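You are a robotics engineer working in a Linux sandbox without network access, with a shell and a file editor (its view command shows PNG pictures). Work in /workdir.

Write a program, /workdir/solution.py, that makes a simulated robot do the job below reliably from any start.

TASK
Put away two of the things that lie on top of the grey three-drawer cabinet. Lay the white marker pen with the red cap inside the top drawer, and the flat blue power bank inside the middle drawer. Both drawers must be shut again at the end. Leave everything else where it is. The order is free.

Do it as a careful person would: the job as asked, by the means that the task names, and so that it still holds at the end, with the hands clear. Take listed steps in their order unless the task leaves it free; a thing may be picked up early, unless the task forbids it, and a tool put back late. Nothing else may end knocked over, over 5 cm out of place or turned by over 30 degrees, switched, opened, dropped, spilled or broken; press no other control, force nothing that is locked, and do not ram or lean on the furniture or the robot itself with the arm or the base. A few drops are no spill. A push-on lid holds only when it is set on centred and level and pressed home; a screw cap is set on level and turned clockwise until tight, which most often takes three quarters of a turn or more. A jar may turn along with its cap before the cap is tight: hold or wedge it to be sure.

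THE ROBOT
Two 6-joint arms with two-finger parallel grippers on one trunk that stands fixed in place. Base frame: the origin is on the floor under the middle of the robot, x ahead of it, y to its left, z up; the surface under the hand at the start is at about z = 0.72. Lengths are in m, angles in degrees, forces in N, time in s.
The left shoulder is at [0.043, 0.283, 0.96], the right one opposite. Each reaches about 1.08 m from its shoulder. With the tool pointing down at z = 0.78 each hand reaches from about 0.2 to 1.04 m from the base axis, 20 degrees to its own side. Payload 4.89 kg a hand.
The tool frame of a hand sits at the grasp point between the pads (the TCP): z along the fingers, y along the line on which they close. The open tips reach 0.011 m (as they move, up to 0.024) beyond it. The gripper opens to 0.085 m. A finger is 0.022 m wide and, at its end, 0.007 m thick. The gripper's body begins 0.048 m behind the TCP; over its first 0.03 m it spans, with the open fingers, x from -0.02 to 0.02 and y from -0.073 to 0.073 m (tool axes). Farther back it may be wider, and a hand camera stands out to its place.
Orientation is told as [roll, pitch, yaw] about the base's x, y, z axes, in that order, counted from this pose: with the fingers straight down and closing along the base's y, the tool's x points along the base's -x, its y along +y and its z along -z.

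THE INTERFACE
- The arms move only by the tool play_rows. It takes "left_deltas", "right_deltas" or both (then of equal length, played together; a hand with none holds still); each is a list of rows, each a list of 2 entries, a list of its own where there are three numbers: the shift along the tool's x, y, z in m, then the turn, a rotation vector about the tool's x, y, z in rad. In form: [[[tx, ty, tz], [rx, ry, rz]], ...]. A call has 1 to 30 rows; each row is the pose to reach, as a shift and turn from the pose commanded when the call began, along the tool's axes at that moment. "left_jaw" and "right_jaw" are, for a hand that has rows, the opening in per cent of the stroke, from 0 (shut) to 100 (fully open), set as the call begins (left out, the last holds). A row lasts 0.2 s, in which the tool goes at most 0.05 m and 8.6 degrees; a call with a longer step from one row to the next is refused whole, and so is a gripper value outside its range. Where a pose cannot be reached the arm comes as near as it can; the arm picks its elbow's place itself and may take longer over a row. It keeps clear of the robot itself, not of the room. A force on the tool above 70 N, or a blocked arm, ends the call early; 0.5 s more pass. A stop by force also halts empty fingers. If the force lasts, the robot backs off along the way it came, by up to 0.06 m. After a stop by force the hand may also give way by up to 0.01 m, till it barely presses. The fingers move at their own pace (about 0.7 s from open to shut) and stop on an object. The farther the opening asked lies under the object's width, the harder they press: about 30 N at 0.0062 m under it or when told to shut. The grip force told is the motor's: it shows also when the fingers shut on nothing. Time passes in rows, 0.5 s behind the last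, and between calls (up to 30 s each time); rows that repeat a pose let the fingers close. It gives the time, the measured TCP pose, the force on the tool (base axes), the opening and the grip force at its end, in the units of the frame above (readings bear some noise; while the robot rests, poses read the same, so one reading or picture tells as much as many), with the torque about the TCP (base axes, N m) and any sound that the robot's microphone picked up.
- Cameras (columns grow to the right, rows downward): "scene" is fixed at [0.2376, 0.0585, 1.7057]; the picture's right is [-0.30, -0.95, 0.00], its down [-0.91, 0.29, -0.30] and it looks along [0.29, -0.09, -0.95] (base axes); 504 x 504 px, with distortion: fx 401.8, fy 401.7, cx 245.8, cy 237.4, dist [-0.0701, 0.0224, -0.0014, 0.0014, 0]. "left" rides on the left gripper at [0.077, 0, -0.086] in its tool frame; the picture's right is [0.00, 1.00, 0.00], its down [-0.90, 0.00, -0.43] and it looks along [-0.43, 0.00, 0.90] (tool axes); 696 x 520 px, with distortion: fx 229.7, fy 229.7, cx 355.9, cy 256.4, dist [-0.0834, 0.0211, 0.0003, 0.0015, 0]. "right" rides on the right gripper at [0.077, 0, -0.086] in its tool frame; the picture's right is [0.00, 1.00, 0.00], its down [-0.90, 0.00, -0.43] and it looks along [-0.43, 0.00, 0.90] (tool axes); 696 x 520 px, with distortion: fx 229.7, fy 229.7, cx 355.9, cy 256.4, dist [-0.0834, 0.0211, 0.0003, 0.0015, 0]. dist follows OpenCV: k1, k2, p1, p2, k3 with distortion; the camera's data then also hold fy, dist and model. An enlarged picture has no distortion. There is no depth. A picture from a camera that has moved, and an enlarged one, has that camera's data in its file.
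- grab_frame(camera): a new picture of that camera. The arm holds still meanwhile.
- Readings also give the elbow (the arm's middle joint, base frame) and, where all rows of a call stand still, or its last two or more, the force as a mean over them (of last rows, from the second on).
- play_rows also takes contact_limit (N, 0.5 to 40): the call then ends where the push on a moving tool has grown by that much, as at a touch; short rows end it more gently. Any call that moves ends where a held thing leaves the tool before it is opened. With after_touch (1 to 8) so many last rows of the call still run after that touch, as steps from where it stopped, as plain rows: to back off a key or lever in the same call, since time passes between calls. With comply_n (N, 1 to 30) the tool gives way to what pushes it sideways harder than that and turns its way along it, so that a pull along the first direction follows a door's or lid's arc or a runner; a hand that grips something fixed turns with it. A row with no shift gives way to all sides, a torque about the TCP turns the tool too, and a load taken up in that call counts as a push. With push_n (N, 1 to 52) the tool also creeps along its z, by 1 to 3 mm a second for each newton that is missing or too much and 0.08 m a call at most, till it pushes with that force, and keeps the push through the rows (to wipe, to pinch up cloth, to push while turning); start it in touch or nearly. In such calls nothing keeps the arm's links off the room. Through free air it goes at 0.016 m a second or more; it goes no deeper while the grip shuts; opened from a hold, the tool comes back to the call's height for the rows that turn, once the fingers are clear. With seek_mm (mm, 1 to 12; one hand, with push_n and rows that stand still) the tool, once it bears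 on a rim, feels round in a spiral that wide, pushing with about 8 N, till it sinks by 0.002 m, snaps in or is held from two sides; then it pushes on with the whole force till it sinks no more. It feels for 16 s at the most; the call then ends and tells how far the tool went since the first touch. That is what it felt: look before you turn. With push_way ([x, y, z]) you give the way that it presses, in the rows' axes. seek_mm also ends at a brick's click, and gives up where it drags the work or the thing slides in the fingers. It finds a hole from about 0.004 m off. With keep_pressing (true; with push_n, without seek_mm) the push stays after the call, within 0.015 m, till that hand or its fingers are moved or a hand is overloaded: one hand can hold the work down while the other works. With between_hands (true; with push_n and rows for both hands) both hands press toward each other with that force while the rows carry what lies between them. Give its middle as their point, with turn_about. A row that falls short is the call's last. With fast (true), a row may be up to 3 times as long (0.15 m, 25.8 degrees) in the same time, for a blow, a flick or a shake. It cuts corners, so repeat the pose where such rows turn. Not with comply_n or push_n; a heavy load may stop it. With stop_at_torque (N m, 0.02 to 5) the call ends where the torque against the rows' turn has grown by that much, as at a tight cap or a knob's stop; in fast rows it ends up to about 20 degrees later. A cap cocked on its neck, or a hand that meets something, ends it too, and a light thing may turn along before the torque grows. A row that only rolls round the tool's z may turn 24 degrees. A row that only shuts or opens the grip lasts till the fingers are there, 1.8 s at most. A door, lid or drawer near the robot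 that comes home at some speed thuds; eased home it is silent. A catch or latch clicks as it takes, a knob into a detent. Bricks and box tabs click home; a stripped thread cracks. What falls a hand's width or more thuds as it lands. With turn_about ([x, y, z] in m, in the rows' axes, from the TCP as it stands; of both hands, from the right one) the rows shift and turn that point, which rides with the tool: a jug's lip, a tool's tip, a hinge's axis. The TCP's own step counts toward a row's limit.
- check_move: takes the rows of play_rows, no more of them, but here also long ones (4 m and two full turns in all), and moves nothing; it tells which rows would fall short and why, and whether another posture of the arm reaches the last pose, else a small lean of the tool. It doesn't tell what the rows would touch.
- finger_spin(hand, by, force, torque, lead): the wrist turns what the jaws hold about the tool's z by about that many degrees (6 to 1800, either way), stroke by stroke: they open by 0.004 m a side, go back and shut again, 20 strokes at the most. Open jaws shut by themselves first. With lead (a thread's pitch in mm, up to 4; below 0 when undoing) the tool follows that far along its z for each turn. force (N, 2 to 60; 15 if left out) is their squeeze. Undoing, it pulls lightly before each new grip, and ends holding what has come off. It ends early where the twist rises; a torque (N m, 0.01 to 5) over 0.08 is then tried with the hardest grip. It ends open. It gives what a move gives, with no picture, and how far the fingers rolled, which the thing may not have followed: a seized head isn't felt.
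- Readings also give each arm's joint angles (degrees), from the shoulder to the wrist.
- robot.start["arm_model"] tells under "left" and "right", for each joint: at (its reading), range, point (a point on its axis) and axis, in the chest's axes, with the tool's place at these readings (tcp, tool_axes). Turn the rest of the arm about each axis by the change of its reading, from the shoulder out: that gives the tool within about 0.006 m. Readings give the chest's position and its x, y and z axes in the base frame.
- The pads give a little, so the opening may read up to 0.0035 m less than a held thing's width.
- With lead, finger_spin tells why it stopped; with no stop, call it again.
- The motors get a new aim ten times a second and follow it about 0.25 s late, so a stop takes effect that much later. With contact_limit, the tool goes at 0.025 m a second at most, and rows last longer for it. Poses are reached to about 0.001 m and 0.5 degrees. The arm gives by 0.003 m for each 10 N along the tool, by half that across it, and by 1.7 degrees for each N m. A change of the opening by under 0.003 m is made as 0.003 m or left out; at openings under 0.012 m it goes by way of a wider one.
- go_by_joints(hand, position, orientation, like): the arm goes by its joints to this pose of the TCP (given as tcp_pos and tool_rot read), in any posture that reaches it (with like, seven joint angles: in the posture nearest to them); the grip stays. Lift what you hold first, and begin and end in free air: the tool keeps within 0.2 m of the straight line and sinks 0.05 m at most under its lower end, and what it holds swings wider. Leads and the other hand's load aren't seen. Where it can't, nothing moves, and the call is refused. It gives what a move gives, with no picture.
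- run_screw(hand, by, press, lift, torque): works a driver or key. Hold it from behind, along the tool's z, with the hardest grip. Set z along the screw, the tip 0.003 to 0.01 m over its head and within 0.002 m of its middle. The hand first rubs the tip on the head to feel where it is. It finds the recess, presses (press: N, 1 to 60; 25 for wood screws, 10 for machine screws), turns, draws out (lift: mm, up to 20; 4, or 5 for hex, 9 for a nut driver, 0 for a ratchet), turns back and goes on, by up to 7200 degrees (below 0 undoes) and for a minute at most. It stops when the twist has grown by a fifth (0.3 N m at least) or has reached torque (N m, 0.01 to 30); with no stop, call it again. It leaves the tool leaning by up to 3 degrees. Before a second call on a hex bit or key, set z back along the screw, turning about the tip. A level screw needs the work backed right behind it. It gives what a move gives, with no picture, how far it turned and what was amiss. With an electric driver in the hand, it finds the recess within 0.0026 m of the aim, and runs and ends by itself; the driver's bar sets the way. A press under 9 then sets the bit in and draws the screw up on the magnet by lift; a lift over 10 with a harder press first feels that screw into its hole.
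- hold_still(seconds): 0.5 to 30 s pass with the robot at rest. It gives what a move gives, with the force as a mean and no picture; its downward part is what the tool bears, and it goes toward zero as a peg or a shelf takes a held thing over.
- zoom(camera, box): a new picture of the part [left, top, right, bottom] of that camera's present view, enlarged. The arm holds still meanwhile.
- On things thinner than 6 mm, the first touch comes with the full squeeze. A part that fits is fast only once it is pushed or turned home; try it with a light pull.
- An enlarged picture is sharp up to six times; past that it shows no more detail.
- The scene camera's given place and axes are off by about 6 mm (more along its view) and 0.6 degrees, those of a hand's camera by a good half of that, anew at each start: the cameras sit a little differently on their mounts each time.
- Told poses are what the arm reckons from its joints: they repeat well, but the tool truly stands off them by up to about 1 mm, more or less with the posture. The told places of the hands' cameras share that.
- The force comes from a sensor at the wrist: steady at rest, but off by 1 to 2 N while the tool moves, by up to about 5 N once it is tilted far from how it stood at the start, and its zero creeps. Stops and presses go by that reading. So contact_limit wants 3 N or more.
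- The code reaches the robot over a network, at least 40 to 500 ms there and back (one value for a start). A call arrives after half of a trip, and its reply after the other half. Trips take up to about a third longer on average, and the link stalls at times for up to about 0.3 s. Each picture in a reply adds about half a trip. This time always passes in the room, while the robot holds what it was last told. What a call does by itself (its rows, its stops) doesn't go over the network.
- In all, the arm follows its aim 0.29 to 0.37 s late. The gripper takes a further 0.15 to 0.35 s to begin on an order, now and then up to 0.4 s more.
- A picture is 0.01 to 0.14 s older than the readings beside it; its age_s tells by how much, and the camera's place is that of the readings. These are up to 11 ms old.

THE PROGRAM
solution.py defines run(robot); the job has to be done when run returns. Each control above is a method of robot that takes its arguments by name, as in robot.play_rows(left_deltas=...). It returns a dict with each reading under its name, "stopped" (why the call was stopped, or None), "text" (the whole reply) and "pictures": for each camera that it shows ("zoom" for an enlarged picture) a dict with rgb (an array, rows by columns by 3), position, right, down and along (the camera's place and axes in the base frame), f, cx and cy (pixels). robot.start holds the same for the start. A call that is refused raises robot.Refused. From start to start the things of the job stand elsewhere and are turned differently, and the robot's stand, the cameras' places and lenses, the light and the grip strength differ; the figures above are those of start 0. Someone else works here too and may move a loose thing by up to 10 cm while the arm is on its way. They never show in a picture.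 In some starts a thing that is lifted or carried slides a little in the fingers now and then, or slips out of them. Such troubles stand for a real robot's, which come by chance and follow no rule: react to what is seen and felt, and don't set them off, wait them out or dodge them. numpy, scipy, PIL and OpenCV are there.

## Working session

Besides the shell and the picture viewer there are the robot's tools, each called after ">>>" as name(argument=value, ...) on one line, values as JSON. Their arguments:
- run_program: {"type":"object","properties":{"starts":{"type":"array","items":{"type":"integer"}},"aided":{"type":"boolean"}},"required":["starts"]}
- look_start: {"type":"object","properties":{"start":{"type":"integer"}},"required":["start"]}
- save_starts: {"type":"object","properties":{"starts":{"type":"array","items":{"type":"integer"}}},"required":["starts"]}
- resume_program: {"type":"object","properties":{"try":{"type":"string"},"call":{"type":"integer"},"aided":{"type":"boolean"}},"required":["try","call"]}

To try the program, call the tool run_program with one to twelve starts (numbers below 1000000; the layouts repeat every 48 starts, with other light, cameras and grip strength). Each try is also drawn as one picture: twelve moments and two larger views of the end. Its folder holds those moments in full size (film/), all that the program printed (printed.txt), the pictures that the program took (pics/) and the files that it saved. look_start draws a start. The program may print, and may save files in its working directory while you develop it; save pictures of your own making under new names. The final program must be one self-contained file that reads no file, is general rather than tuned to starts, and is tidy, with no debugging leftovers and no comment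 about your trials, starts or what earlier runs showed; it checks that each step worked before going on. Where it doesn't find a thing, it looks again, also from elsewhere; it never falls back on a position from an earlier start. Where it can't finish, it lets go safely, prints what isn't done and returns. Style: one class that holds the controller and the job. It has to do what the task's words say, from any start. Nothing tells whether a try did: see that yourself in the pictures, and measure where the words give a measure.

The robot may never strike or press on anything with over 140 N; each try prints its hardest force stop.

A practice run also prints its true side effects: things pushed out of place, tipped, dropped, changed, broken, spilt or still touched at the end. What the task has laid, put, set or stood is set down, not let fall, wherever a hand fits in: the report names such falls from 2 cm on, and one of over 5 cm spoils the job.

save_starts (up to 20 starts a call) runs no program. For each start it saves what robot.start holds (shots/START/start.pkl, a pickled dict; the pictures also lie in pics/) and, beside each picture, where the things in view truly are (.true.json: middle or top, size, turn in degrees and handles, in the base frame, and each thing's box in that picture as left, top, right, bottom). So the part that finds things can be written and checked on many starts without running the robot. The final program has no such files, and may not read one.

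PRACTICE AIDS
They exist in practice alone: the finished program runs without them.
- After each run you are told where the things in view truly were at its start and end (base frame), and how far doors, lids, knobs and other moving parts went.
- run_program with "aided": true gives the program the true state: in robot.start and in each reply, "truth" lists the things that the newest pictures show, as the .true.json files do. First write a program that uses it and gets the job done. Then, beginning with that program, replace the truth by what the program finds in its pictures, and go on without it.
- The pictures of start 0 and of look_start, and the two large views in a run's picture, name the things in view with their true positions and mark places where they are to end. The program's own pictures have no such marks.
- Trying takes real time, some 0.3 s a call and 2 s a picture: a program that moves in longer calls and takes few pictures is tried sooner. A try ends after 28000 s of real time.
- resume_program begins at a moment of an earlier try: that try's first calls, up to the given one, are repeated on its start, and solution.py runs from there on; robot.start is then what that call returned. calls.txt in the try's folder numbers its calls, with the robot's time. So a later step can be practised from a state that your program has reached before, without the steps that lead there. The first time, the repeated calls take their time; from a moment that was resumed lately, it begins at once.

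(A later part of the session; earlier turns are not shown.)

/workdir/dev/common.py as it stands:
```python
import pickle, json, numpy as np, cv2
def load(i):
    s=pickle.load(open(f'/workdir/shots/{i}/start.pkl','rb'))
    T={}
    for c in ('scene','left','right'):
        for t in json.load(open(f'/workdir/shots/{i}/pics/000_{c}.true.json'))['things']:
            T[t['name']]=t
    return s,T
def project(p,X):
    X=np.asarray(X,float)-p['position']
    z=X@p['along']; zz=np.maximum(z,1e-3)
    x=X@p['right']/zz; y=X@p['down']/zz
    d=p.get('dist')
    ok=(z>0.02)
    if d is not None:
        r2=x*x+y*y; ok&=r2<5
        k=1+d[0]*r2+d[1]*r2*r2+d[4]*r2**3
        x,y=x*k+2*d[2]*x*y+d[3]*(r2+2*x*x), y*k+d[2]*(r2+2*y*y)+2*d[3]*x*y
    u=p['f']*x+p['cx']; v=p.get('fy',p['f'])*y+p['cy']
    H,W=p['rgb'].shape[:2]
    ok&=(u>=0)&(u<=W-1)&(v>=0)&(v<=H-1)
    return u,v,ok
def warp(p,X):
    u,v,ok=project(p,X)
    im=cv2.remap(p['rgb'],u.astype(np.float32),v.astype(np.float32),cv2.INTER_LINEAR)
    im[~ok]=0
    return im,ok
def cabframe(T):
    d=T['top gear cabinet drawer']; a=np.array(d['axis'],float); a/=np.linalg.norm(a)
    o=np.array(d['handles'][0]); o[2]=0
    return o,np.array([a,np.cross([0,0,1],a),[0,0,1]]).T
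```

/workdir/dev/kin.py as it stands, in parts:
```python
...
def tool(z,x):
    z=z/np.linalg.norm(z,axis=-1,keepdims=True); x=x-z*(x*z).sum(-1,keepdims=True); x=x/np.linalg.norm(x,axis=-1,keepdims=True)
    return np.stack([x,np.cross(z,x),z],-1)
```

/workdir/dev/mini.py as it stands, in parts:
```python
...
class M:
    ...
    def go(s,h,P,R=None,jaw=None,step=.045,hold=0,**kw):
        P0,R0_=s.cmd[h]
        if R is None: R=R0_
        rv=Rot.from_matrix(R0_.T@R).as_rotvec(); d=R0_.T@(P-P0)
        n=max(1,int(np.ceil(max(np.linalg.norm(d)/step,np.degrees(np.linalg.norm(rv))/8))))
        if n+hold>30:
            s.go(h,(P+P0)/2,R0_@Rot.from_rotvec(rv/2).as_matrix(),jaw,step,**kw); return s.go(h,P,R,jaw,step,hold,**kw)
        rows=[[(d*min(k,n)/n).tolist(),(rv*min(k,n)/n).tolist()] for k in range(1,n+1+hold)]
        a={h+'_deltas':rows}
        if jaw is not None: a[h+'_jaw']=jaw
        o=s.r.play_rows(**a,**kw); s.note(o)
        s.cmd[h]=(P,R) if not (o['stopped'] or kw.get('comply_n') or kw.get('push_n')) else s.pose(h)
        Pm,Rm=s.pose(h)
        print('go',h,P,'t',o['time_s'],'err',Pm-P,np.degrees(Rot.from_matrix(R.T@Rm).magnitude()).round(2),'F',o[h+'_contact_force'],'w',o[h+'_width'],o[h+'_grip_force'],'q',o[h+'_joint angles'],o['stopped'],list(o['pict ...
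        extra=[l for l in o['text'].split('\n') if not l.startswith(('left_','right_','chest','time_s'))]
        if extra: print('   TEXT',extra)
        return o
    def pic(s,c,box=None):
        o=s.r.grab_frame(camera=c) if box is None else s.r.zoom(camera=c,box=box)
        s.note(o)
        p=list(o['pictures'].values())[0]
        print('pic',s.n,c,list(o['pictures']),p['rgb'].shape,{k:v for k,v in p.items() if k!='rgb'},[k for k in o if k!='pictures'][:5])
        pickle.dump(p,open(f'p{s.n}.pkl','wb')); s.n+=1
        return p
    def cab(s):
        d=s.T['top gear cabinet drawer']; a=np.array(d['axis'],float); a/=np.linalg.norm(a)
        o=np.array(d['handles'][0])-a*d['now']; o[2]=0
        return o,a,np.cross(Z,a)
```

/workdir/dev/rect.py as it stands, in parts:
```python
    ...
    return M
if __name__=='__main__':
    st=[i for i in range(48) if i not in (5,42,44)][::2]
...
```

```bash
cd /workdir; ls runs/004_start0 runs/004_start0/pics | head -80; grep -v "^pic" runs/004_start0/printed.txt | grep -v 'TEXT \["[a-z]* joints allow[^"]*"\]$' | cut -c1-420; grep "^pic" runs/004_start0/printed.txt | sed -n 3p
```

```text
runs/004_start0:
calls.txt
film
film.png
p0.pkl
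p1.pkl
p10.pkl
p11.pkl
p12.pkl
p13.pkl
p14.pkl
p15.pkl
p16.pkl
p17.pkl
p18.pkl
p19.pkl
p2.pkl
p3.pkl
p4.pkl
p5.pkl
p6.pkl
p7.pkl
p8.pkl
p9.pkl
pics
printed.txt
solution.py

runs/004_start0/pics:
000_left.json
000_left.png
000_right.json
000_right.png
000_scene.json
000_scene.png
003_left.json
003_left.png
006_left.json
006_left.png
007_zoom.json
007_zoom.png
011_left.json
011_left.png
018_right.json
018_right.png
019_scene.json
019_scene.png
021_right.json
021_right.png
031_left.json
031_left.png
033_left.json
033_left.png
034_zoom.json
034_zoom.png
039_left.json
039_left.png
046_right.json
046_right.png
047_scene.json
047_scene.png
049_right.json
049_right.png
060_right.json
060_right.png
062_right.json
062_right.png
064_right.json
064_right.png
067_right.json
067_right.png
069_right.json
069_right.png
070_scene.json
070_scene.png
go left [0.5279 0.1081 0.85  ] t 2.7 err [ 0.0001 -0.0002  0.0005] 0.17 F [-0.4, -1.0, 1.5] w 0.0432 0.0 q [7.7, 31.1, 0.0, 139.2, 213.6, 62.2, 63.9] None []
go left [0.5473 0.0887 0.7258] t 4.0 err [0.0002 0.0003 0.0001] 0.22 F [-0.3, -1.1, 1.9] w 0.0432 0.1 q [10.1, 55.3, 0.0, 129.8, 229.3, 63.8, 65.8] None []
go left [0.6069 0.0291 0.6551] t 5.4 err [-0.0007 -0.0004  0.0005] 0.37 F [-0.5, -1.1, 1.1] w 0.0432 0.0 q [16.1, 66.3, 0.0, 111.8, 224.0, 68.0, 70.5] None []
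go left [0.634 0.002 0.623] t 8.4 err [-0.0006 -0.0002  0.0002] 0.22 F [-0.1, -0.9, 1.2] w 0.0432 0.0 q [18.2, 71.3, 0.0, 103.0, 220.9, 69.6, 72.0] None []
go left [0.634 0.002 0.623] t 10.9 err [-0.0005 -0.0002  0.0004] 0.22 F [0.1, -2.3, 2.5] w 0.0112 29.4 q [18.2, 71.3, 0.0, 103.0, 221.0, 69.5, 72.0] None []
go left [0.6269 0.0091 0.623 ] t 11.9 err [ 0.0029 -0.0032  0.0005] 0.24 F [10.5, -11.5, 1.2] w 0.0112 30.3 q [17.9, 71.3, 0.0, 103.8, 221.8, 69.3, 71.8] None []
go left [0.6128 0.0232 0.623 ] t 12.8 err [-0.0002 -0.0004  0.0004] 0.17 F [3.2, -2.2, 1.3] w 0.0112 29.8 q [16.6, 71.0, 0.0, 107.7, 225.0, 68.4, 70.8] None []
go left [0.5633 0.0727 0.623 ] t 14.3 err [ 0.0002 -0.0004  0.0003] 0.17 F [1.7, -2.9, 1.2] w 0.0112 30.0 q [12.0, 71.5, 0.0, 117.9, 234.5, 65.1, 67.3] None []
go left [0.4572 0.1788 0.623 ] t 16.6 err [ 0.0001 -0.0007  0.0004] 0.24 F [3.2, -4.7, 1.9] w 0.0112 30.1 q [-5.3, 81.3, 0.0, 137.3, 255.8, 53.6, 52.1] None []
go right [ 0.5067 -0.0121  0.85  ] t 19.2 err [-0.0007  0.0003  0.0003] 0.22 F [0.2, -0.3, -0.3] w 0.0853 0.0 q [29.7, 26.1, 0.0, 103.5, 129.7, 90.2, -15.3] None []
go right [ 0.5067 -0.0121  0.76  ] t 20.6 err [ 0.0001 -0.0005  0.0004] 0.14 F [0.4, -0.2, 0.5] w 0.0853 0.1 q [29.6, 35.0, 0.0, 106.2, 141.4, 90.1, -15.4] None []
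go right [ 0.64 -0.33  1.  ] t 23.4 err [-0.0003 -0.0007  0.    ] 0.41 F [-0.2, 0.5, 0.3] w 0.0853 0.1 q [-4.6, 13.7, 0.0, 95.9, 109.8, 89.7, -4.8] None []
go left [0.6199 0.0161 0.623 ] t 26.5 err [-0.0008  0.0002  0.0004] 0.22 F [-1.8, -1.2, 4.8] w 0.0116 30.1 q [17.1, 71.0, 0.0, 106.2, 223.6, 68.8, 71.3] None []
go left [ 0.6411 -0.0051  0.623 ] t 28.7 err [-0.0074  0.0069  0.0005] 0.25 F [-1.1, -0.9, 1.4] w 0.0112 30.2 q [18.2, 71.3, 0.0, 103.0, 220.9, 69.6, 72.0] stopped in row 8 (left hand): the force on the tool changed by as much as was asked; the commanded pose now lies on the row's line, as far along as the tool got []
   TEXT ["left joints allow a turn about the tool's z of: [240.0, -100.0]", 'heard: click', "stopped in row 8 (left hand): the force on the tool changed by as much as was asked; the commanded pose now lies on the row's line, as far along as the tool got"]
go left [0.6337 0.0018 0.6235] t 30.6 err [-0.0001  0.     -0.001 ] 0.14 F [-0.5, -1.1, 1.5] w 0.0432 0.1 q [18.2, 71.4, 0.0, 102.9, 221.0, 69.6, 72.0] None []
go left [0.5473 0.0887 0.7258] t 32.1 err [-0.0004 -0.0001 -0.0011] 0.22 F [0.5, -1.5, 0.9] w 0.0432 0.0 q [10.2, 55.7, 0.0, 129.8, 230.1, 64.1, 66.1] None []
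go left [0.5279 0.1081 0.85  ] t 33.4 err [-0.0005 -0.0004 -0.0012] 0.17 F [0.2, -1.3, 0.9] w 0.0432 0.1 q [7.8, 31.5, 0.0, 139.3, 214.4, 62.3, 64.1] None []
go left [0.5473 0.0887 0.5438] t 35.5 err [ 0.0003  0.0002 -0.0003] 0.22 F [-0.3, -1.1, 1.2] w 0.0432 0.0 q [10.1, 83.9, 0.0, 112.1, 240.5, 63.9, 66.0] None []
go left [0.6069 0.0291 0.4731] t 36.9 err [-0.0002  0.0001 -0.0004] 0.22 F [0.0, -1.0, 1.6] w 0.0432 0.1 q [16.1, 91.7, 0.0, 91.6, 229.5, 68.1, 70.5] None []
go left [0.634 0.002 0.441] t 39.9 err [ 0.      0.0005 -0.0003] 0.14 F [-0.1, -0.9, 1.2] w 0.0432 0.1 q [18.1, 96.1, 0.0, 81.1, 224.1, 69.7, 72.1] None []
go left [0.634 0.002 0.441] t 42.4 err [ 0.0005  0.0004 -0.0001] 0.2 F [-0.8, -1.4, 1.2] w 0.0112 30.2 q [18.1, 96.2, 0.0, 81.0, 224.1, 69.7, 72.0] None []
go left [0.6269 0.0091 0.441 ] t 43.4 err [ 0.0032 -0.0024  0.    ] 0.2 F [6.5, -9.5, 1.3] w 0.0112 29.6 q [17.8, 96.1, 0.0, 82.0, 225.0, 69.4, 71.8] None []
go left [0.6128 0.0232 0.441 ] t 44.3 err [ 0.001  -0.     -0.0002] 0.2 F [1.1, -1.4, 1.2] w 0.0112 29.8 q [16.5, 96.1, 0.0, 85.6, 228.2, 68.5, 70.9] None []
go left [0.5633 0.0727 0.441 ] t 45.8 err [ 0.0006  0.0002 -0.0001] 0.22 F [1.5, -1.9, 1.3] w 0.0112 29.7 q [11.9, 97.0, 0.0, 95.2, 237.4, 65.1, 67.3] None []
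go left [0.436 0.2   0.441] t 48.5 err [ 0.0012 -0.0005 -0.0002] 0.36 F [4.4, -1.6, 4.6] w 0.0112 30.0 q [-11.0, 107.8, 0.0, 114.4, 256.0, 50.2, 46.4] None []
go right [ 0.5067 -0.0121  0.85  ] t 51.1 err [-0.0009 -0.001  -0.0007] 0.54 F [0.3, -0.2, 0.1] w 0.0853 0.1 q [29.7, 26.0, 0.0, 103.8, 130.1, 90.3, -15.7] None []
go right [ 0.5067 -0.0121  0.76  ] t 52.6 err [-0.0004 -0.0017 -0.0007] 0.44 F [0.2, 0.4, 0.1] w 0.0853 0.1 q [29.6, 35.0, 0.0, 106.5, 141.7, 90.2, -15.7] None []
go right [ 0.64 -0.33  1.  ] t 55.6 err [-0.0007 -0.0008  0.    ] 0.33 F [0.0, 0.2, -0.2] w 0.0853 0.0 q [-4.4, 13.6, 0.0, 96.0, 109.9, 90.1, -4.6] None []
go left [0.6199 0.0161 0.441 ] t 59.1 err [ 0.0002 -0.0002 -0.0001] 0.14 F [-2.6, -0.6, 1.5] w 0.0112 30.2 q [17.2, 96.0, 0.0, 84.1, 226.8, 69.1, 71.4] None []
go left [ 0.6411 -0.0051  0.441 ] t 61.4 err [-0.0068  0.0072  0.    ] 0.1 F [-1.0, -1.2, 1.8] w 0.0112 29.9 q [18.2, 96.1, 0.0, 81.0, 224.0, 69.8, 72.1] stopped in row 8 (left hand): the force on the tool changed by as much as was asked; the commanded pose now lies on the row's line, as far along as the tool got []
   TEXT ["left joints allow a turn about the tool's z of: [240.0, -100.0]", 'heard: click', "stopped in row 8 (left hand): the force on the tool changed by as much as was asked; the commanded pose now lies on the row's line, as far along as the tool got"]
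go left [0.6343 0.0021 0.441 ] t 63.2 err [ 0.      0.     -0.0001] 0.1 F [-0.2, -0.9, 1.3] w 0.0432 0.2 q [18.2, 96.1, 0.0, 81.0, 224.0, 69.8, 72.1] None []
go left [0.5473 0.0887 0.5438] t 64.7 err [ 0.0008 -0.0001 -0.0003] 0.17 F [0.0, -1.6, 1.0] w 0.0432 0.1 q [10.2, 83.9, 0.0, 112.1, 240.5, 64.2, 66.1] None []
go left [0.5279 0.1081 0.9   ] t 67.0 err [-0.0005 -0.0012 -0.0007] 0.14 F [-0.2, -1.2, 1.1] w 0.0432 0.0 q [7.9, 21.4, 0.0, 139.2, 204.2, 62.4, 64.1] None []
go right [ 0.9715 -0.1631  0.8551] t 70.3 err [-0.0008 -0.0009  0.0019] 0.44 F [0.2, 0.7, -0.7] w 0.0 24.5 q [6.3, 59.8, 0.0, 53.9, 143.6, 85.2, -8.5] None []
go right [ 1.0004 -0.155   0.7751] t 71.7 err [-0.0002 -0.0006  0.0013] 0.38 F [0.9, 0.8, -0.2] w 0.0 24.1 q [6.6, 70.8, 0.0, 44.0, 144.6, 85.3, -8.2] None []
go right [ 1.0004 -0.155   0.7351] t 74.0 err [-0.0004 -0.001   0.0274] 0.38 F [1.0, 0.4, 1.2] w 0.0 19.9 q [6.6, 71.9, 0.0, 43.8, 145.6, 85.3, -8.2] stopped in row 8 (right hand): the force on the tool changed by as much as was asked; the commanded pose now lies on the row's line, as far along as the tool got []
   TEXT ["right joints allow a turn about the tool's z of: [180.0, -160.0]", "stopped in row 8 (right hand): the force on the tool changed by as much as was asked; the commanded pose now lies on the row's line, as far along as the tool got"]
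go right [ 0.9711 -0.1641  0.7625] t 77.0 err [0.0002 0.0004 0.0001] 0.45 F [0.8, -0.4, 2.0] w 0.0 19.4 q [6.4, 67.2, 0.0, 54.1, 151.3, 85.5, -8.0] None []
go right [ 0.923  -0.1777  0.7625] t 79.9 err [ 0.0015  0.0022 -0.0001] 0.51 F [3.2, 1.6, 8.6] w 0.0 20.0 q [6.0, 61.0, 0.0, 67.6, 158.7, 85.4, -8.5] None []
go right [ 0.9245 -0.1755  0.8624] t 81.5 err [-0.0007 -0.0009 -0.0047] 0.38 F [0.2, 0.7, -0.4] w 0.0 24.2 q [5.9, 53.0, 0.0, 67.1, 149.5, 85.2, -8.4] None []
{'name': 'power bank', 'centre': [0.959, -0.165, 0.728], 'size': [0.068, 0.14, 0.016], 'yaw': -131.0, 'tilt': 0, 'foot_top_z': [0.72, 0.736]}
pic 2 left ['zoom'] (517, 696, 3) {'position': array([0.5053, 0.0207, 0.7112]), 'right': array([-0.4569,  0.4545, -0.7647]), 'down': array([0.4071, 0.8711, 0.2745]), 'along': array([ 0.7909, -0.1859, -0.5831]), 'f': 495.9, 'cx': 363.8, 'cy': 362.2, 'age_s': 0.054} ['stopped', 'text', '2.16 times; it has an f, cx and cy of its own', 'truth']
```

View /workdir/runs/004_start0/film.png

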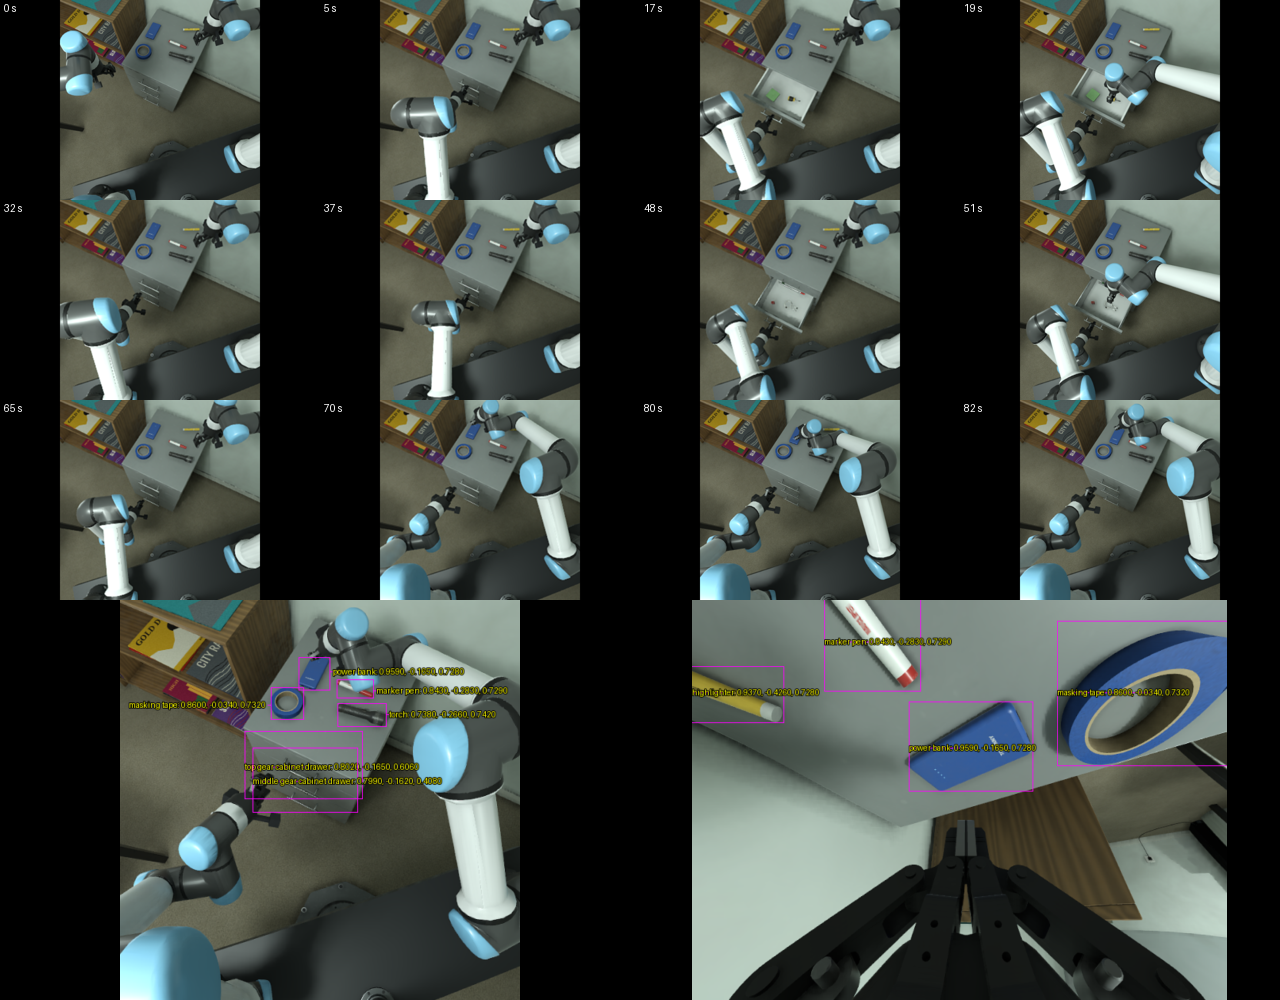

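```bash
cd /workdir/dev; cat > mont.py <<'E'
import sys,cv2,numpy as np,pickle
def mont(files,out,cols=3,scale=1):
    ims=[]
    for f in files:
        im=pickle.load(open(f,'rb'))['rgb'][...,::-1].copy() if f.endswith('pkl') else cv2.imread(f)
        c=np.zeros((520,696,3),np.uint8); k=min(520/im.shape[0],696/im.shape[1]); im=cv2.resize(im,None,fx=k,fy=k); im=im[:520,:696]; c[:im.shape[0],:im.shape[1]]=im
        cv2.putText(c,f.split('/')[-1],(5,512),0,.7,(0,255,255),2); ims.append(c)
    while len(ims)%cols: ims.append(ims[0]*0)
    M=np.vstack([np.hstack(ims[j:j+cols]) for j in range(0,len(ims),cols)])
    cv2.imwrite(out,cv2.resize(M,None,fx=scale,fy=scale,interpolation=cv2.INTER_AREA))
if __name__=='__main__': mont(sys.argv[3:],'/workdir/dev/m.png',int(sys.argv[1]),float(sys.argv[2]))
E
r=../runs/004_start0; python3 mont.py 3 0.95 $r/p{0,1,3,4,6,5,11,13,15}.pkl
```

```text
(no output)
```

View /workdir/dev/m.png

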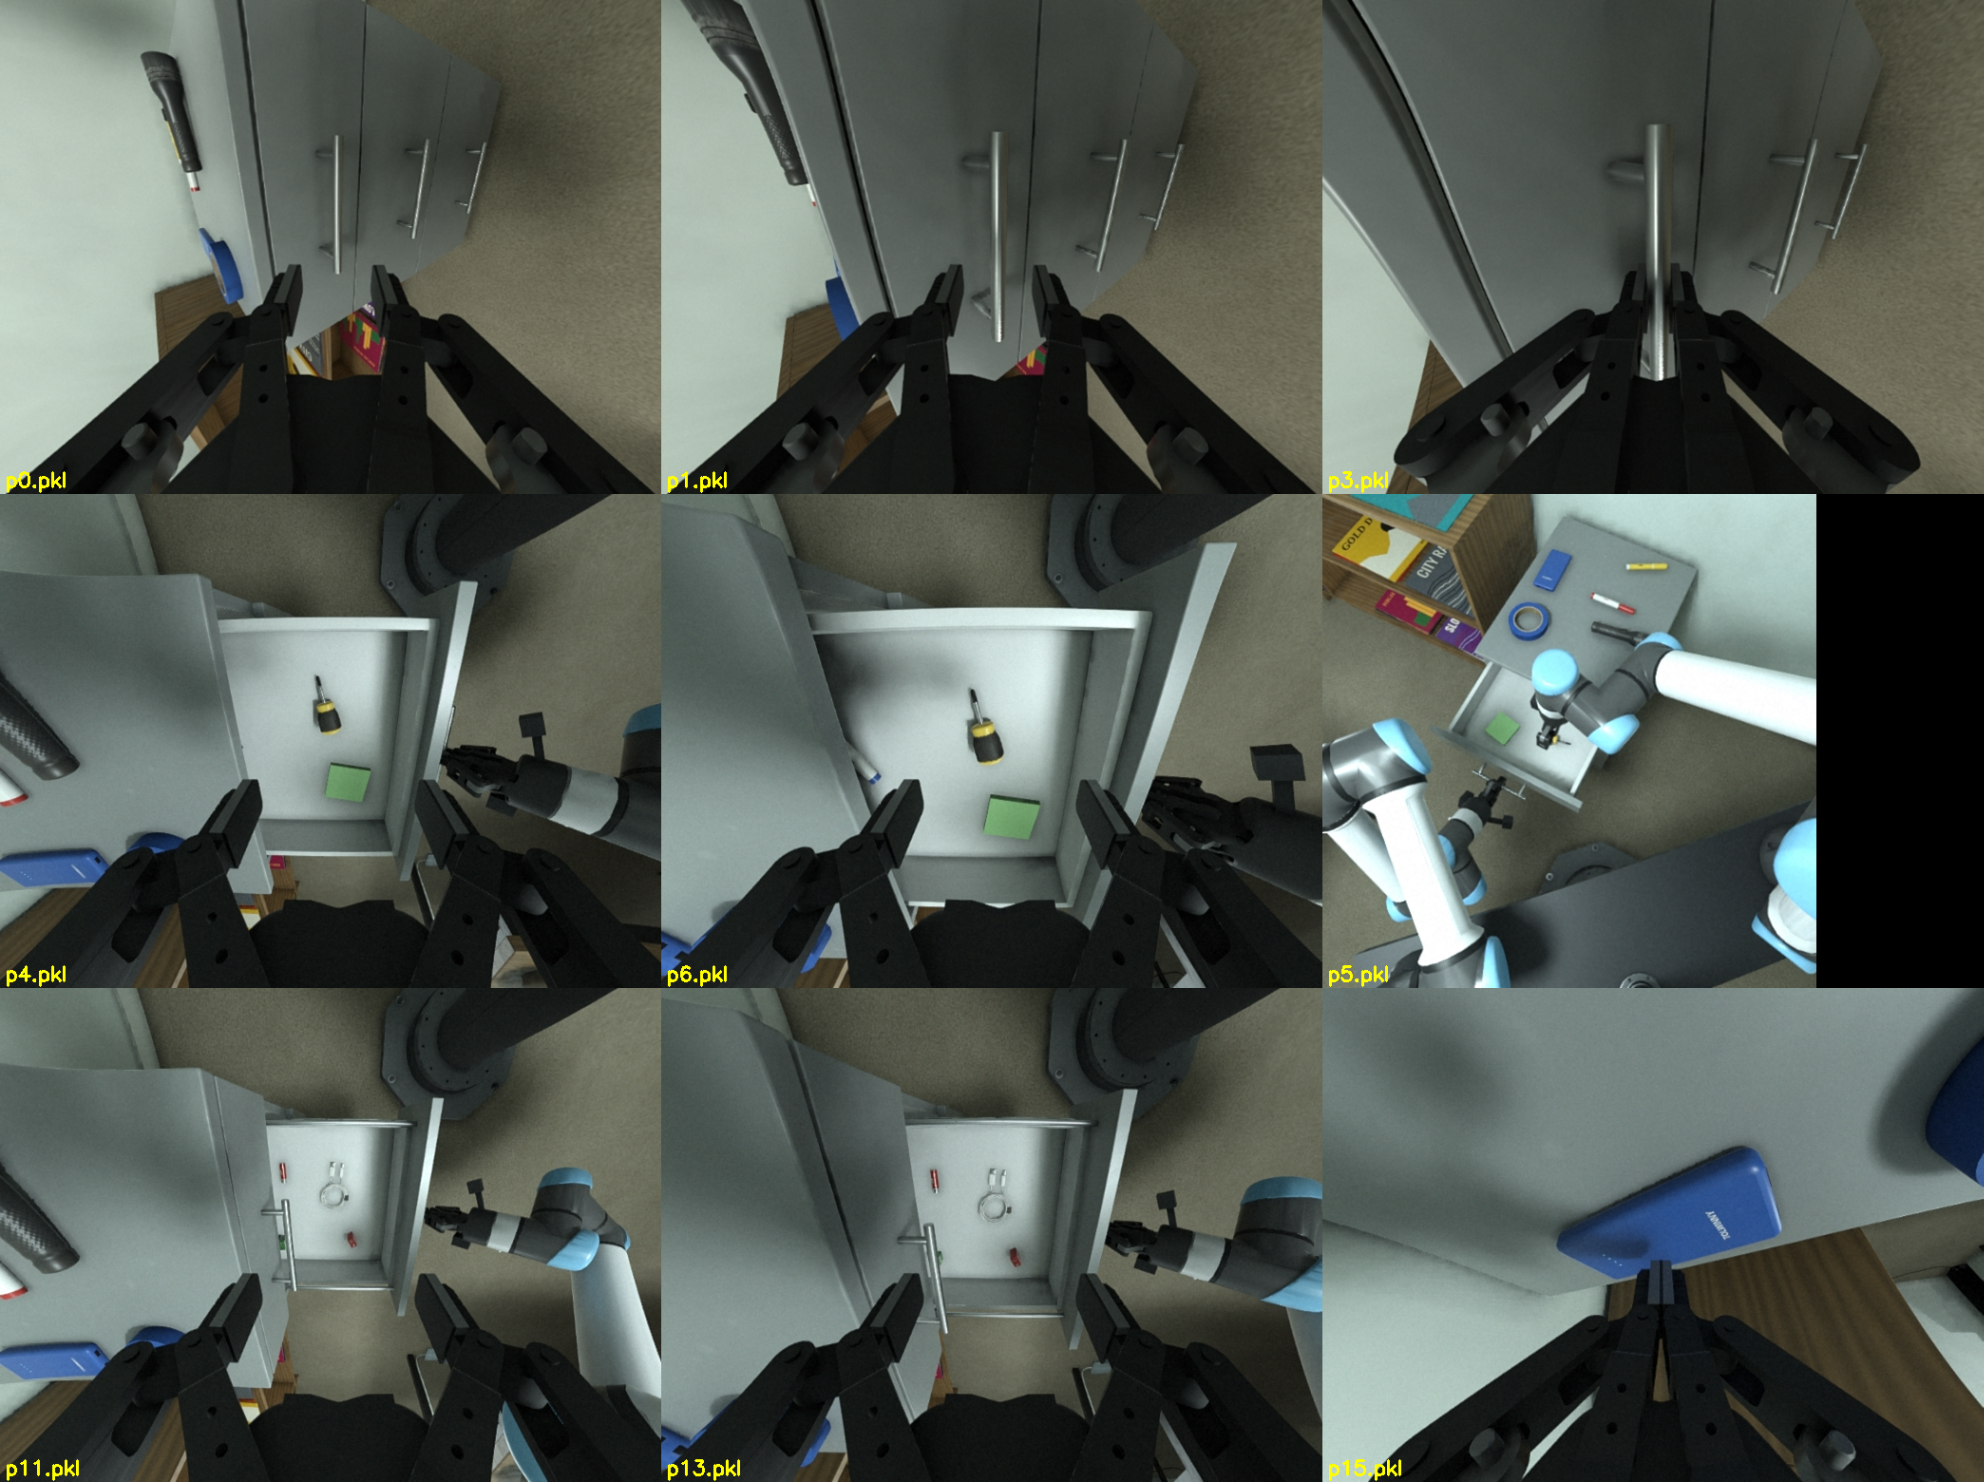

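```bash
cd /workdir/dev; cat > rect2.py <<'E'
from common import *
def ticks(M,ar,br,res,step=.05):
    for t in np.arange(np.ceil(ar[0]/step)*step,ar[1],step):
        x=int(round((t-ar[0])/res)); cv2.line(M,(x,0),(x,8),(255,255,0)); cv2.putText(M,f'{t:.2f}',(x-14,22),0,.35,(255,255,0))
    for t in np.arange(np.ceil(br[0]/step)*step,br[1],step):
        y=int(round((t-br[0])/res)); cv2.line(M,(0,y),(8,y),(255,255,0)); cv2.putText(M,f'{t:.2f}',(10,y+4),0,.35,(255,255,0))
    return M
def grid(kind,val,ar,br,res):
    a=np.arange(ar[0],ar[1]-1e-9,res); b=np.arange(br[0],br[1]-1e-9,res)
    A,B=np.meshgrid(a,b); C=np.full_like(A,val)
    return {'z':np.stack([B,A,C],-1),'u':np.stack([C,A,B],-1),'v':np.stack([A,C,B],-1)}[kind]
if __name__=='__main__':
    out=[]
    for z in (.797,.72):
        P=grid('z',z,(-.7,.7),(-.3,.4),.002); st=[]
        for i in (3,7,11,15,17,22,24,36,39,46,47,21,18,12):
            s,T=load(i); im,ok=warp(s['pictures']['scene'],P); im=im.astype(np.float32); im[~ok]=np.nan; st.append(im)
        M=cv2.convertScaleAbs(np.nan_to_num(np.nanmedian(st,0)),alpha=2.2); out.append(ticks(M,(-.7,.7),(-.3,.4),.002,.1))
    cv2.imwrite('m.png',np.hstack(out)[...,::-1])
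E
python3 rect2.py 2>/dev/null
cat > e2.py <<'E'
def run(robot):
    m=M(robot); o,u,v=m.cab()
    th=np.radians(50); z=-u*np.sin(th)-Z*np.cos(th); R=tool(z,v)
    home=m.cmd['right']
    for hz,pull in ((.623,.32),(.441,.32)):
        H=o+Z*hz
        m.go('left',o+u*.15+Z*.85,R,jaw=50)
        m.go('left',H-z*.1,R)
        m.go('left',H,R)
        m.go('left',H,R,jaw=0,hold=5)
        m.go('left',H+u*.03,R,step=.005)
        m.go('left',H+u*pull,R,step=.02)
        for k,(uu,vv) in enumerate(((.10,.15),(.12,-.1),(.18,0.03))):
            m.go('right',o+u*uu+v*vv+Z*.8,tool(-Z+v*(-.1,.45,.1)[k],v))
            m.pic('right',[130,20,560,340])
        if FIRST:
            P=o+u*.19+v*(-.01 if hz>.6 else .0)
            if hz>.6:
                m.go('right',P+Z*.75,tool(-Z,v),jaw=0)
                m.go('right',P+Z*.62)
                m.go('right',P+Z*.52,step=.005,contact_limit=4); m.pic('scene')
                m.go('right',P+Z*.8,jaw=100)
        m.go('right',*home)
        m.go('left',H+u*.02,R,step=.02)
        m.go('left',H-u*.01,R,step=.004,contact_limit=12)
        m.go('left',m.cmd['left'][0],R,jaw=50,hold=5)
        m.go('left',H-z*.16,R)
    print(m.T)
FIRST=True
E
cat kin.py mini.py e2.py > ../solution.py
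```

```text
(no output)
```

View /workdir/dev/m.png

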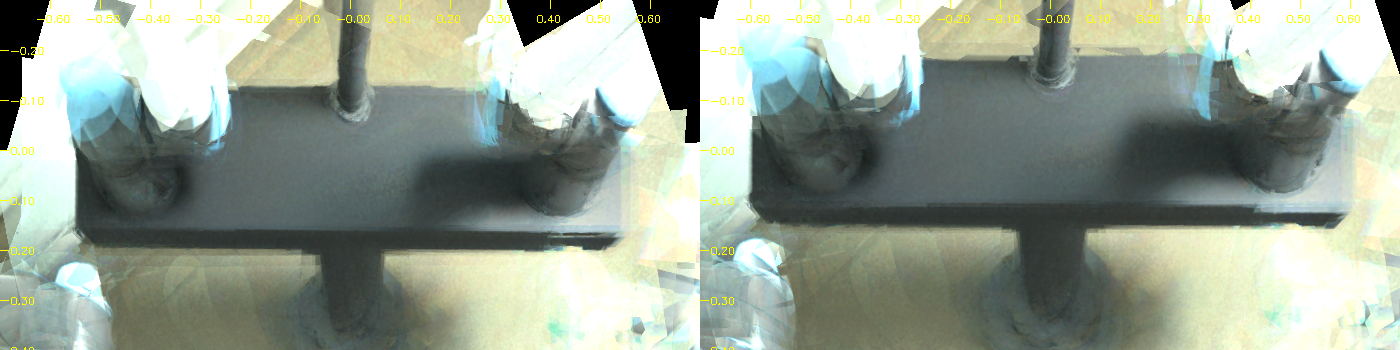

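>>> run_program(starts=[0,2,5,9], aided=true)

```text
start 0: the program crashed; ended at 1029 s after 1000 calls; force stops 1, the hardest at 70 N; side effects: gear drawer3 is still touched; picture: runs/005_start0/film.png
truly, at the start (base frame, m): top gear cabinet drawer middle [0.802, -0.165, 0.606], slid to 0.0 (shut 0.0, open 0.455); marker pen middle [0.843, -0.283, 0.729], turned -134.0 degrees; middle gear cabinet drawer middle [0.799, -0.162, 0.408], slid to 0.0 (shut 0.0, open 0.455); power bank middle [1.011, -0.152, 0.728], turned -132.0 degrees; torch middle [0.738, -0.266, 0.742], turned -129.0 degrees; highlighter middle [0.937, -0.426, 0.728], turned -107.0 degrees
truly, at the end (base frame, m): top gear cabinet drawer middle [0.617, 0.019, 0.606], slid to 0.2614 (shut 0.0, open 0.455); marker pen middle [0.843, -0.283, 0.729], turned -134.0 degrees; top gear cabinet drawer inside top [0.662, -0.026, 0.584], turned -135.0 degrees; middle gear cabinet drawer middle [0.799, -0.162, 0.408], slid to 0.0 (shut 0.0, open 0.455); power bank middle [1.011, -0.152, 0.728], turned -132.0 degrees; sticky notes middle [0.615, 0.137, 0.589], turned -145.0 degrees; stubby screwdriver middle [0.532, -0.001, 0.6], turned -121.0 degrees; marker pen middle [0.686, -0.118, 0.593], turned -103.0 degrees; masking tape middle [0.86, -0.034, 0.732], turned -136.0 degrees
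truly, parts that move: top gear cabinet drawer slides from 0 (shut) to 455 (open) mm: 0 at the start, 0 to 261.4 on the way, 261.4 at the end; middle gear cabinet drawer slides from 0 (shut) to 455 (open) mm: 0 at the start, 0 to 0 on the way, 0 at the end
o[h+'_grip_force'],'q',o[h+'_joint angles'],o['stopped'],list(o['pictures']))
    ~~~~~^^^^^^^^^^^^^^^^^^^^^^^^^^^^^^^^^^^^^^^^^^^^^^^^^^^^^^^^^^^^^^^^^^^^^^^^^^^^^^^^^^^^^^^^^^^^^^^^^^^^^^^^^^^^^^^^^^^^^^^^^^^^^^^^^^^^^^^^^^^^^^^^^^^^^^^^^^^^^^^^^^^^^^^^^^^^^^^^^^^^^^^^^^^^^^^^^^^^^^^^^^^^^^^^^^^^^^^
    return array2string(a, max_line_width, precision, suppress_small, ' ', "")
    return _array2string(a, options, separator, prefix)
    return f(self, *args, **kwargs)
    format_function = _get_format_function(data, **options)
    return formatdict['float']()
           ~~~~~~~~~~~~~~~~~~~^^
    'float': lambda: FloatingFormat(
                     ~~~~~~~~~~~~~~^
        data, precision, floatmode, suppress, sign, legacy=legacy),
        ^^^^^^^^^^^^^^^^^^^^^^^^^^^^^^^^^^^^^^^^^^^^^^^^^^^^^^^^^^
    self.fillFormat(data)
    ~~~~~~~~~~~~~~~^^^^^^
    max_val = np.max(abs_non_zero)
    return _wrapreduction(a, np.maximum, 'max', axis, None, out,
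                          keepdims=keepdims, initial=initial, where=where)
RecursionError: maximum recursion depth exceeded

start 2: the program ran to its end; ended at 71 s after 39 calls; force stops 1, the hardest at 70 N; side effects: none; picture: runs/005_start2/film.png
truly, at the start (base frame, m): top gear cabinet drawer middle [0.802, -0.236, 0.606], slid to 0.0 (shut 0.0, open 0.455); marker pen middle [0.771, -0.041, 0.729], turned -131.0 degrees; middle gear cabinet drawer middle [0.799, -0.233, 0.408], slid to 0.0 (shut 0.0, open 0.455); power bank middle [0.905, -0.296, 0.728], turned -55.0 degrees; torch middle [0.732, -0.255, 0.742], turned -129.0 degrees; masking tape middle [0.86, -0.105, 0.732], turned -136.0 degrees; highlighter middle [0.931, -0.416, 0.728], turned -107.0 degrees
truly, at the end (base frame, m): top gear cabinet drawer middle [0.802, -0.236, 0.606], slid to 0.0 (shut 0.0, open 0.455); marker pen middle [0.771, -0.041, 0.729], turned -131.0 degrees; middle gear cabinet drawer middle [0.799, -0.233, 0.408], slid to 0.0 (shut 0.0, open 0.455); power bank middle [0.905, -0.296, 0.728], turned -55.0 degrees; torch middle [0.732, -0.255, 0.742], turned -129.0 degrees; block battery middle [0.822, -0.11, 0.389], turned -105.0 degrees; masking tape middle [0.86, -0.105, 0.732], turned -136.0 degrees; coiled cable middle [0.758, -0.242, 0.372], turned -140.0 degrees; highlighter middle [0.931, -0.416, 0.728], turned -107.0 degrees
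truly, parts that move: top gear cabinet drawer slides from 0 (shut) to 455 (open) mm: 0 at the start, 0 to 301.5 on the way, 0 at the end; middle gear cabinet drawer slides from 0 (shut) to 455 (open) mm: 0 at the start, 0 to 319.3 on the way, 0 at the end; bottom gear cabinet drawer slides from 0 (shut) to 455 (open) mm: 0 at the start, 0 to 0 on the way, 0 at the end
 0.018], 'yaw': -131.0, 'tilt': 0, 'foot_top_z': [0.72, 0.738]}, 'middle gear cabinet drawer': {'name': 'middle gear cabinet drawer', 'centre': [0.799, -0.233, 0.408], 'handles': [[0.634, -0.069, 0.441]], 'moves': 'slides', 'axis': [-0.71, 0.71, 0.0], 'now': 0.0, 'shut_open': [0.0, 0.455]}, 'power bank': {'name': 'power bank', 'centre': [0.905, -0.296, 0.728], 'size': [0.068, 0.14, 0.016], 'yaw': -55.0, 'tilt': 0, 'foot_top_z': [0.72, 0.736]}, 'torch': {'name': 'torch', 'centre': [0.732, -0.255, 0.742], 'size': [0.167, 0.044, 0.044], 'yaw': -129.0, 'tilt': 0, 'foot_top_z': [0.72, 0.764], 'handles': [[0.746, -0.237, 0.738]]}, 'masking tape': {'name': 'masking tape', 'centre': [0.86, -0.105, 0.732], 'size': [0.112, 0.112, 0.025], 'yaw': -136.0, 'tilt': 0, 'foot_top_z': [0.72, 0.745]}, 'highlighter': {'name': 'highlighter', 'centre': [0.931, -0.416, 0.728], 'size': [0.122, 0.017, 0.017], 'yaw': -107.0, 'tilt': 0, 'foot_top_z': [0.72, 0.737]}, 'top gear cabinet drawer inside': {'name': 'top gear cabinet drawer inside', 'top': [0.634, -0.068, 0.584], 'size': [0.371, 0.466], 'yaw': -135.0}, 'sticky notes': {'name': 'sticky notes', 'centre': [0.801, -0.119, 0.589], 'size': [0.076, 0.076, 0.01], 'yaw': -145.0, 'tilt': 0, 'foot_top_z': [0.584, 0.594]}, 'stubby screwdriver': {'name': 'stubby screwdriver', 'centre': [0.716, -0.257, 0.6], 'size': [0.095, 0.036, 0.033], 'yaw': -120.0, 'tilt': 0, 'foot_top_z': [0.584,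 0.617], 'handles': [[0.729, -0.235, 0.6]]}, 'bottom gear cabinet drawer': {'name': 'bottom gear cabinet drawer', 'centre': [0.798, -0.232, 0.145], 'handles': [[0.634, -0.069, 0.186]], 'moves': 'slides', 'axis': [-0.71, 0.71, 0.0], 'now': 0.0, 'shut_open': [0.0, 0.455]}, 'middle gear cabinet drawer inside': {'name': 'middle gear cabinet drawer inside', 'top': [0.621, -0.056, 0.365], 'size': [0.371, 0.466], 'yaw': -135.0}, 'block battery': {'name': 'block battery', 'centre': [0.822, -0.11, 0.389], 'size': [0.026, 0.018, 0.048], 'yaw': -105.0, 'tilt': 0, 'foot_top_z': [0.365, 0.414]}, 'coiled cable': {'name': 'coiled cable', 'centre': [0.758, -0.242, 0.372], 'size': [0.112, 0.069, 0.014], 'yaw': -140.0, 'tilt': 0, 'foot_top_z': [0.365, 0.379]}, 'aa battery': {'name': 'aa battery', 'centre': [0.815, -0.358, 0.372], 'size': [0.05, 0.014, 0.015], 'yaw': -134.0, 'tilt': 9, 'foot_top_z': [0.364, 0.381]}, 'battery pack': {'name': 'battery pack', 'centre': [0.986, -0.334, 0.428], 'size': [0.085, 0.019, 0.125], 'yaw': -146.0, 'tilt': 0, 'foot_top_z': [0.365, 0.49]}}

start 5: the program crashed; ended at 1135 s after 1000 calls; force stops 1, the hardest at 70 N; side effects: gear drawer3 is still touched; picture: runs/005_start5/film.png
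truly, at the start (base frame, m): top gear cabinet drawer middle [0.802, -0.166, 0.606], slid to 0.0 (shut 0.0, open 0.455); marker pen middle [0.724, -0.314, 0.729], turned 25.0 degrees; middle gear cabinet drawer middle [0.799, -0.162, 0.408], slid to 0.0 (shut 0.0, open 0.455); power bank middle [0.935, -0.209, 0.728], turned 177.0 degrees; torch middle [0.672, -0.2, 0.742], turned -129.0 degrees; highlighter middle [0.871, -0.361, 0.728], turned -107.0 degrees
truly, at the end (base frame, m): top gear cabinet drawer middle [0.617, 0.019, 0.606], slid to 0.2618 (shut 0.0, open 0.455); marker pen middle [0.724, -0.314, 0.729], turned 25.0 degrees; top gear cabinet drawer inside top [0.662, -0.026, 0.584], turned -135.0 degrees; middle gear cabinet drawer middle [0.799, -0.162, 0.408], slid to 0.0 (shut 0.0, open 0.455); power bank middle [0.935, -0.209, 0.728], turned 177.0 degrees; sticky notes middle [0.615, 0.137, 0.589], turned -145.0 degrees; stubby screwdriver middle [0.531, -0.001, 0.6], turned -121.0 degrees; marker pen middle [0.686, -0.118, 0.593], turned -103.0 degrees; torch middle [0.672, -0.2, 0.742], turned -129.0 degrees; masking tape middle [0.86, -0.034, 0.732], turned -136.0 degrees
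truly, parts that move: top gear cabinet drawer slides from 0 (shut) to 455 (open) mm: 0 at the start, 0 to 261.8 on the way, 261.8 at the end; middle gear cabinet drawer slides from 0 (shut) to 455 (open) mm: 0 at the start, 0 to 0 on the way, 0 at the end
o[h+'_grip_force'],'q',o[h+'_joint angles'],o['stopped'],list(o['pictures']))
    ~~~~~^^^^^^^^^^^^^^^^^^^^^^^^^^^^^^^^^^^^^^^^^^^^^^^^^^^^^^^^^^^^^^^^^^^^^^^^^^^^^^^^^^^^^^^^^^^^^^^^^^^^^^^^^^^^^^^^^^^^^^^^^^^^^^^^^^^^^^^^^^^^^^^^^^^^^^^^^^^^^^^^^^^^^^^^^^^^^^^^^^^^^^^^^^^^^^^^^^^^^^^^^^^^^^^^^^^^^^^
    return array2string(a, max_line_width, precision, suppress_small, ' ', "")
    return _array2string(a, options, separator, prefix)
    return f(self, *args, **kwargs)
    format_function = _get_format_function(data, **options)
    return formatdict['float']()
           ~~~~~~~~~~~~~~~~~~~^^
    'float': lambda: FloatingFormat(
                     ~~~~~~~~~~~~~~^
        data, precision, floatmode, suppress, sign, legacy=legacy),
        ^^^^^^^^^^^^^^^^^^^^^^^^^^^^^^^^^^^^^^^^^^^^^^^^^^^^^^^^^^
    self.fillFormat(data)
    ~~~~~~~~~~~~~~~^^^^^^
    max_val = np.max(abs_non_zero)
    return _wrapreduction(a, np.maximum, 'max', axis, None, out,
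                          keepdims=keepdims, initial=initial, where=where)
RecursionError: maximum recursion depth exceeded

start 9: the program ran to its end; ended at 69 s after 39 calls; force stops 0; side effects: none; picture: runs/005_start9/film.png
truly, at the start (base frame, m): top gear cabinet drawer middle [0.838, -0.13, 0.606], slid to 0.0 (shut 0.0, open 0.455); marker pen middle [0.767, -0.186, 0.729], turned 40.0 degrees; middle gear cabinet drawer middle [0.834, -0.127, 0.408], slid to 0.0 (shut 0.0, open 0.455); power bank middle [0.993, -0.098, 0.728], turned 129.0 degrees; torch middle [0.793, -0.25, 0.742], turned -129.0 degrees; masking tape middle [0.895, 0.001, 0.732], turned -136.0 degrees; highlighter middle [0.991, -0.41, 0.728], turned -107.0 degrees
truly, at the end (base frame, m): top gear cabinet drawer middle [0.838, -0.13, 0.606], slid to -0.0 (shut 0.0, open 0.455); marker pen middle [0.767, -0.186, 0.729], turned 40.0 degrees; middle gear cabinet drawer middle [0.834, -0.127, 0.408], slid to -0.0 (shut 0.0, open 0.455); power bank middle [0.993, -0.098, 0.728], turned 129.0 degrees; torch middle [0.793, -0.25, 0.742], turned -129.0 degrees; block battery middle [0.858, -0.004, 0.389], turned -105.0 degrees; masking tape middle [0.895, 0.001, 0.732], turned -136.0 degrees; coiled cable middle [0.793, -0.136, 0.372], turned -140.0 degrees; highlighter middle [0.991, -0.41, 0.728], turned -107.0 degrees
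truly, parts that move: top gear cabinet drawer slides from 0 (shut) to 455 (open) mm: 0 at the start, 0 to 279.7 on the way, -0 at the end; middle gear cabinet drawer slides from 0 (shut) to 455 (open) mm: 0 at the start, 0 to 318.9 on the way, -0 at the end; bottom gear cabinet drawer slides from 0 (shut) to 455 (open) mm: 0 at the start, 0 to 0 on the way, 0 at the end
, 0.02, 0.018], 'yaw': -102.0, 'tilt': 0, 'foot_top_z': [0.584, 0.602]}, 'middle gear cabinet drawer': {'name': 'middle gear cabinet drawer', 'centre': [0.834, -0.127, 0.408], 'handles': [[0.67, 0.037, 0.441]], 'moves': 'slides', 'axis': [-0.71, 0.71, 0.0], 'now': -0.0, 'shut_open': [0.0, 0.455]}, 'power bank': {'name': 'power bank', 'centre': [0.993, -0.098, 0.728], 'size': [0.068, 0.14, 0.016], 'yaw': 129.0, 'tilt': 0, 'foot_top_z': [0.72, 0.736]}, 'torch': {'name': 'torch', 'centre': [0.793, -0.25, 0.742], 'size': [0.167, 0.044, 0.044], 'yaw': -129.0, 'tilt': 0, 'foot_top_z': [0.72, 0.764], 'handles': [[0.807, -0.231, 0.738]]}, 'masking tape': {'name': 'masking tape', 'centre': [0.895, 0.001, 0.732], 'size': [0.112, 0.112, 0.025], 'yaw': -136.0, 'tilt': 0, 'foot_top_z': [0.72, 0.745]}, 'highlighter': {'name': 'highlighter', 'centre': [0.991, -0.41, 0.728], 'size': [0.122, 0.017, 0.017], 'yaw': -107.0, 'tilt': 0, 'foot_top_z': [0.72, 0.737]}, 'top gear cabinet drawer inside': {'name': 'top gear cabinet drawer inside', 'top': [0.685, 0.022, 0.584], 'size': [0.371, 0.466], 'yaw': -135.0}, 'sticky notes': {'name': 'sticky notes', 'centre': [0.838, -0.015, 0.589], 'size': [0.076, 0.076, 0.01], 'yaw': -145.0, 'tilt': 0, 'foot_top_z': [0.584, 0.594]}, 'stubby screwdriver': {'name': 'stubby screwdriver', 'centre': [0.752, -0.151, 0.6], 'size': [0.095, 0.036, 0.033], 'yaw': -120.0, 'tilt': 0, 'foot_top_z': [0.584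, 0.617], 'handles': [[0.765, -0.129, 0.6]]}, 'bottom gear cabinet drawer': {'name': 'bottom gear cabinet drawer', 'centre': [0.833, -0.126, 0.145], 'handles': [[0.67, 0.037, 0.186]], 'moves': 'slides', 'axis': [-0.71, 0.71, 0.0], 'now': 0.0, 'shut_open': [0.0, 0.455]}, 'middle gear cabinet drawer inside': {'name': 'middle gear cabinet drawer inside', 'top': [0.657, 0.05, 0.365], 'size': [0.371, 0.466], 'yaw': -135.0}, 'block battery': {'name': 'block battery', 'centre': [0.858, -0.004, 0.389], 'size': [0.026, 0.018, 0.048], 'yaw': -105.0, 'tilt': 0, 'foot_top_z': [0.365, 0.414]}, 'coiled cable': {'name': 'coiled cable', 'centre': [0.793, -0.136, 0.372], 'size': [0.112, 0.069, 0.014], 'yaw': -140.0, 'tilt': 0, 'foot_top_z': [0.365, 0.379]}, 'aa battery': {'name': 'aa battery', 'centre': [0.849, -0.251, 0.372], 'size': [0.05, 0.014, 0.015], 'yaw': -134.0, 'tilt': 0, 'foot_top_z': [0.365, 0.38]}, 'battery pack': {'name': 'battery pack', 'centre': [1.021, -0.228, 0.428], 'size': [0.085, 0.019, 0.125], 'yaw': -146.0, 'tilt': 0, 'foot_top_z': [0.365, 0.49]}}
```

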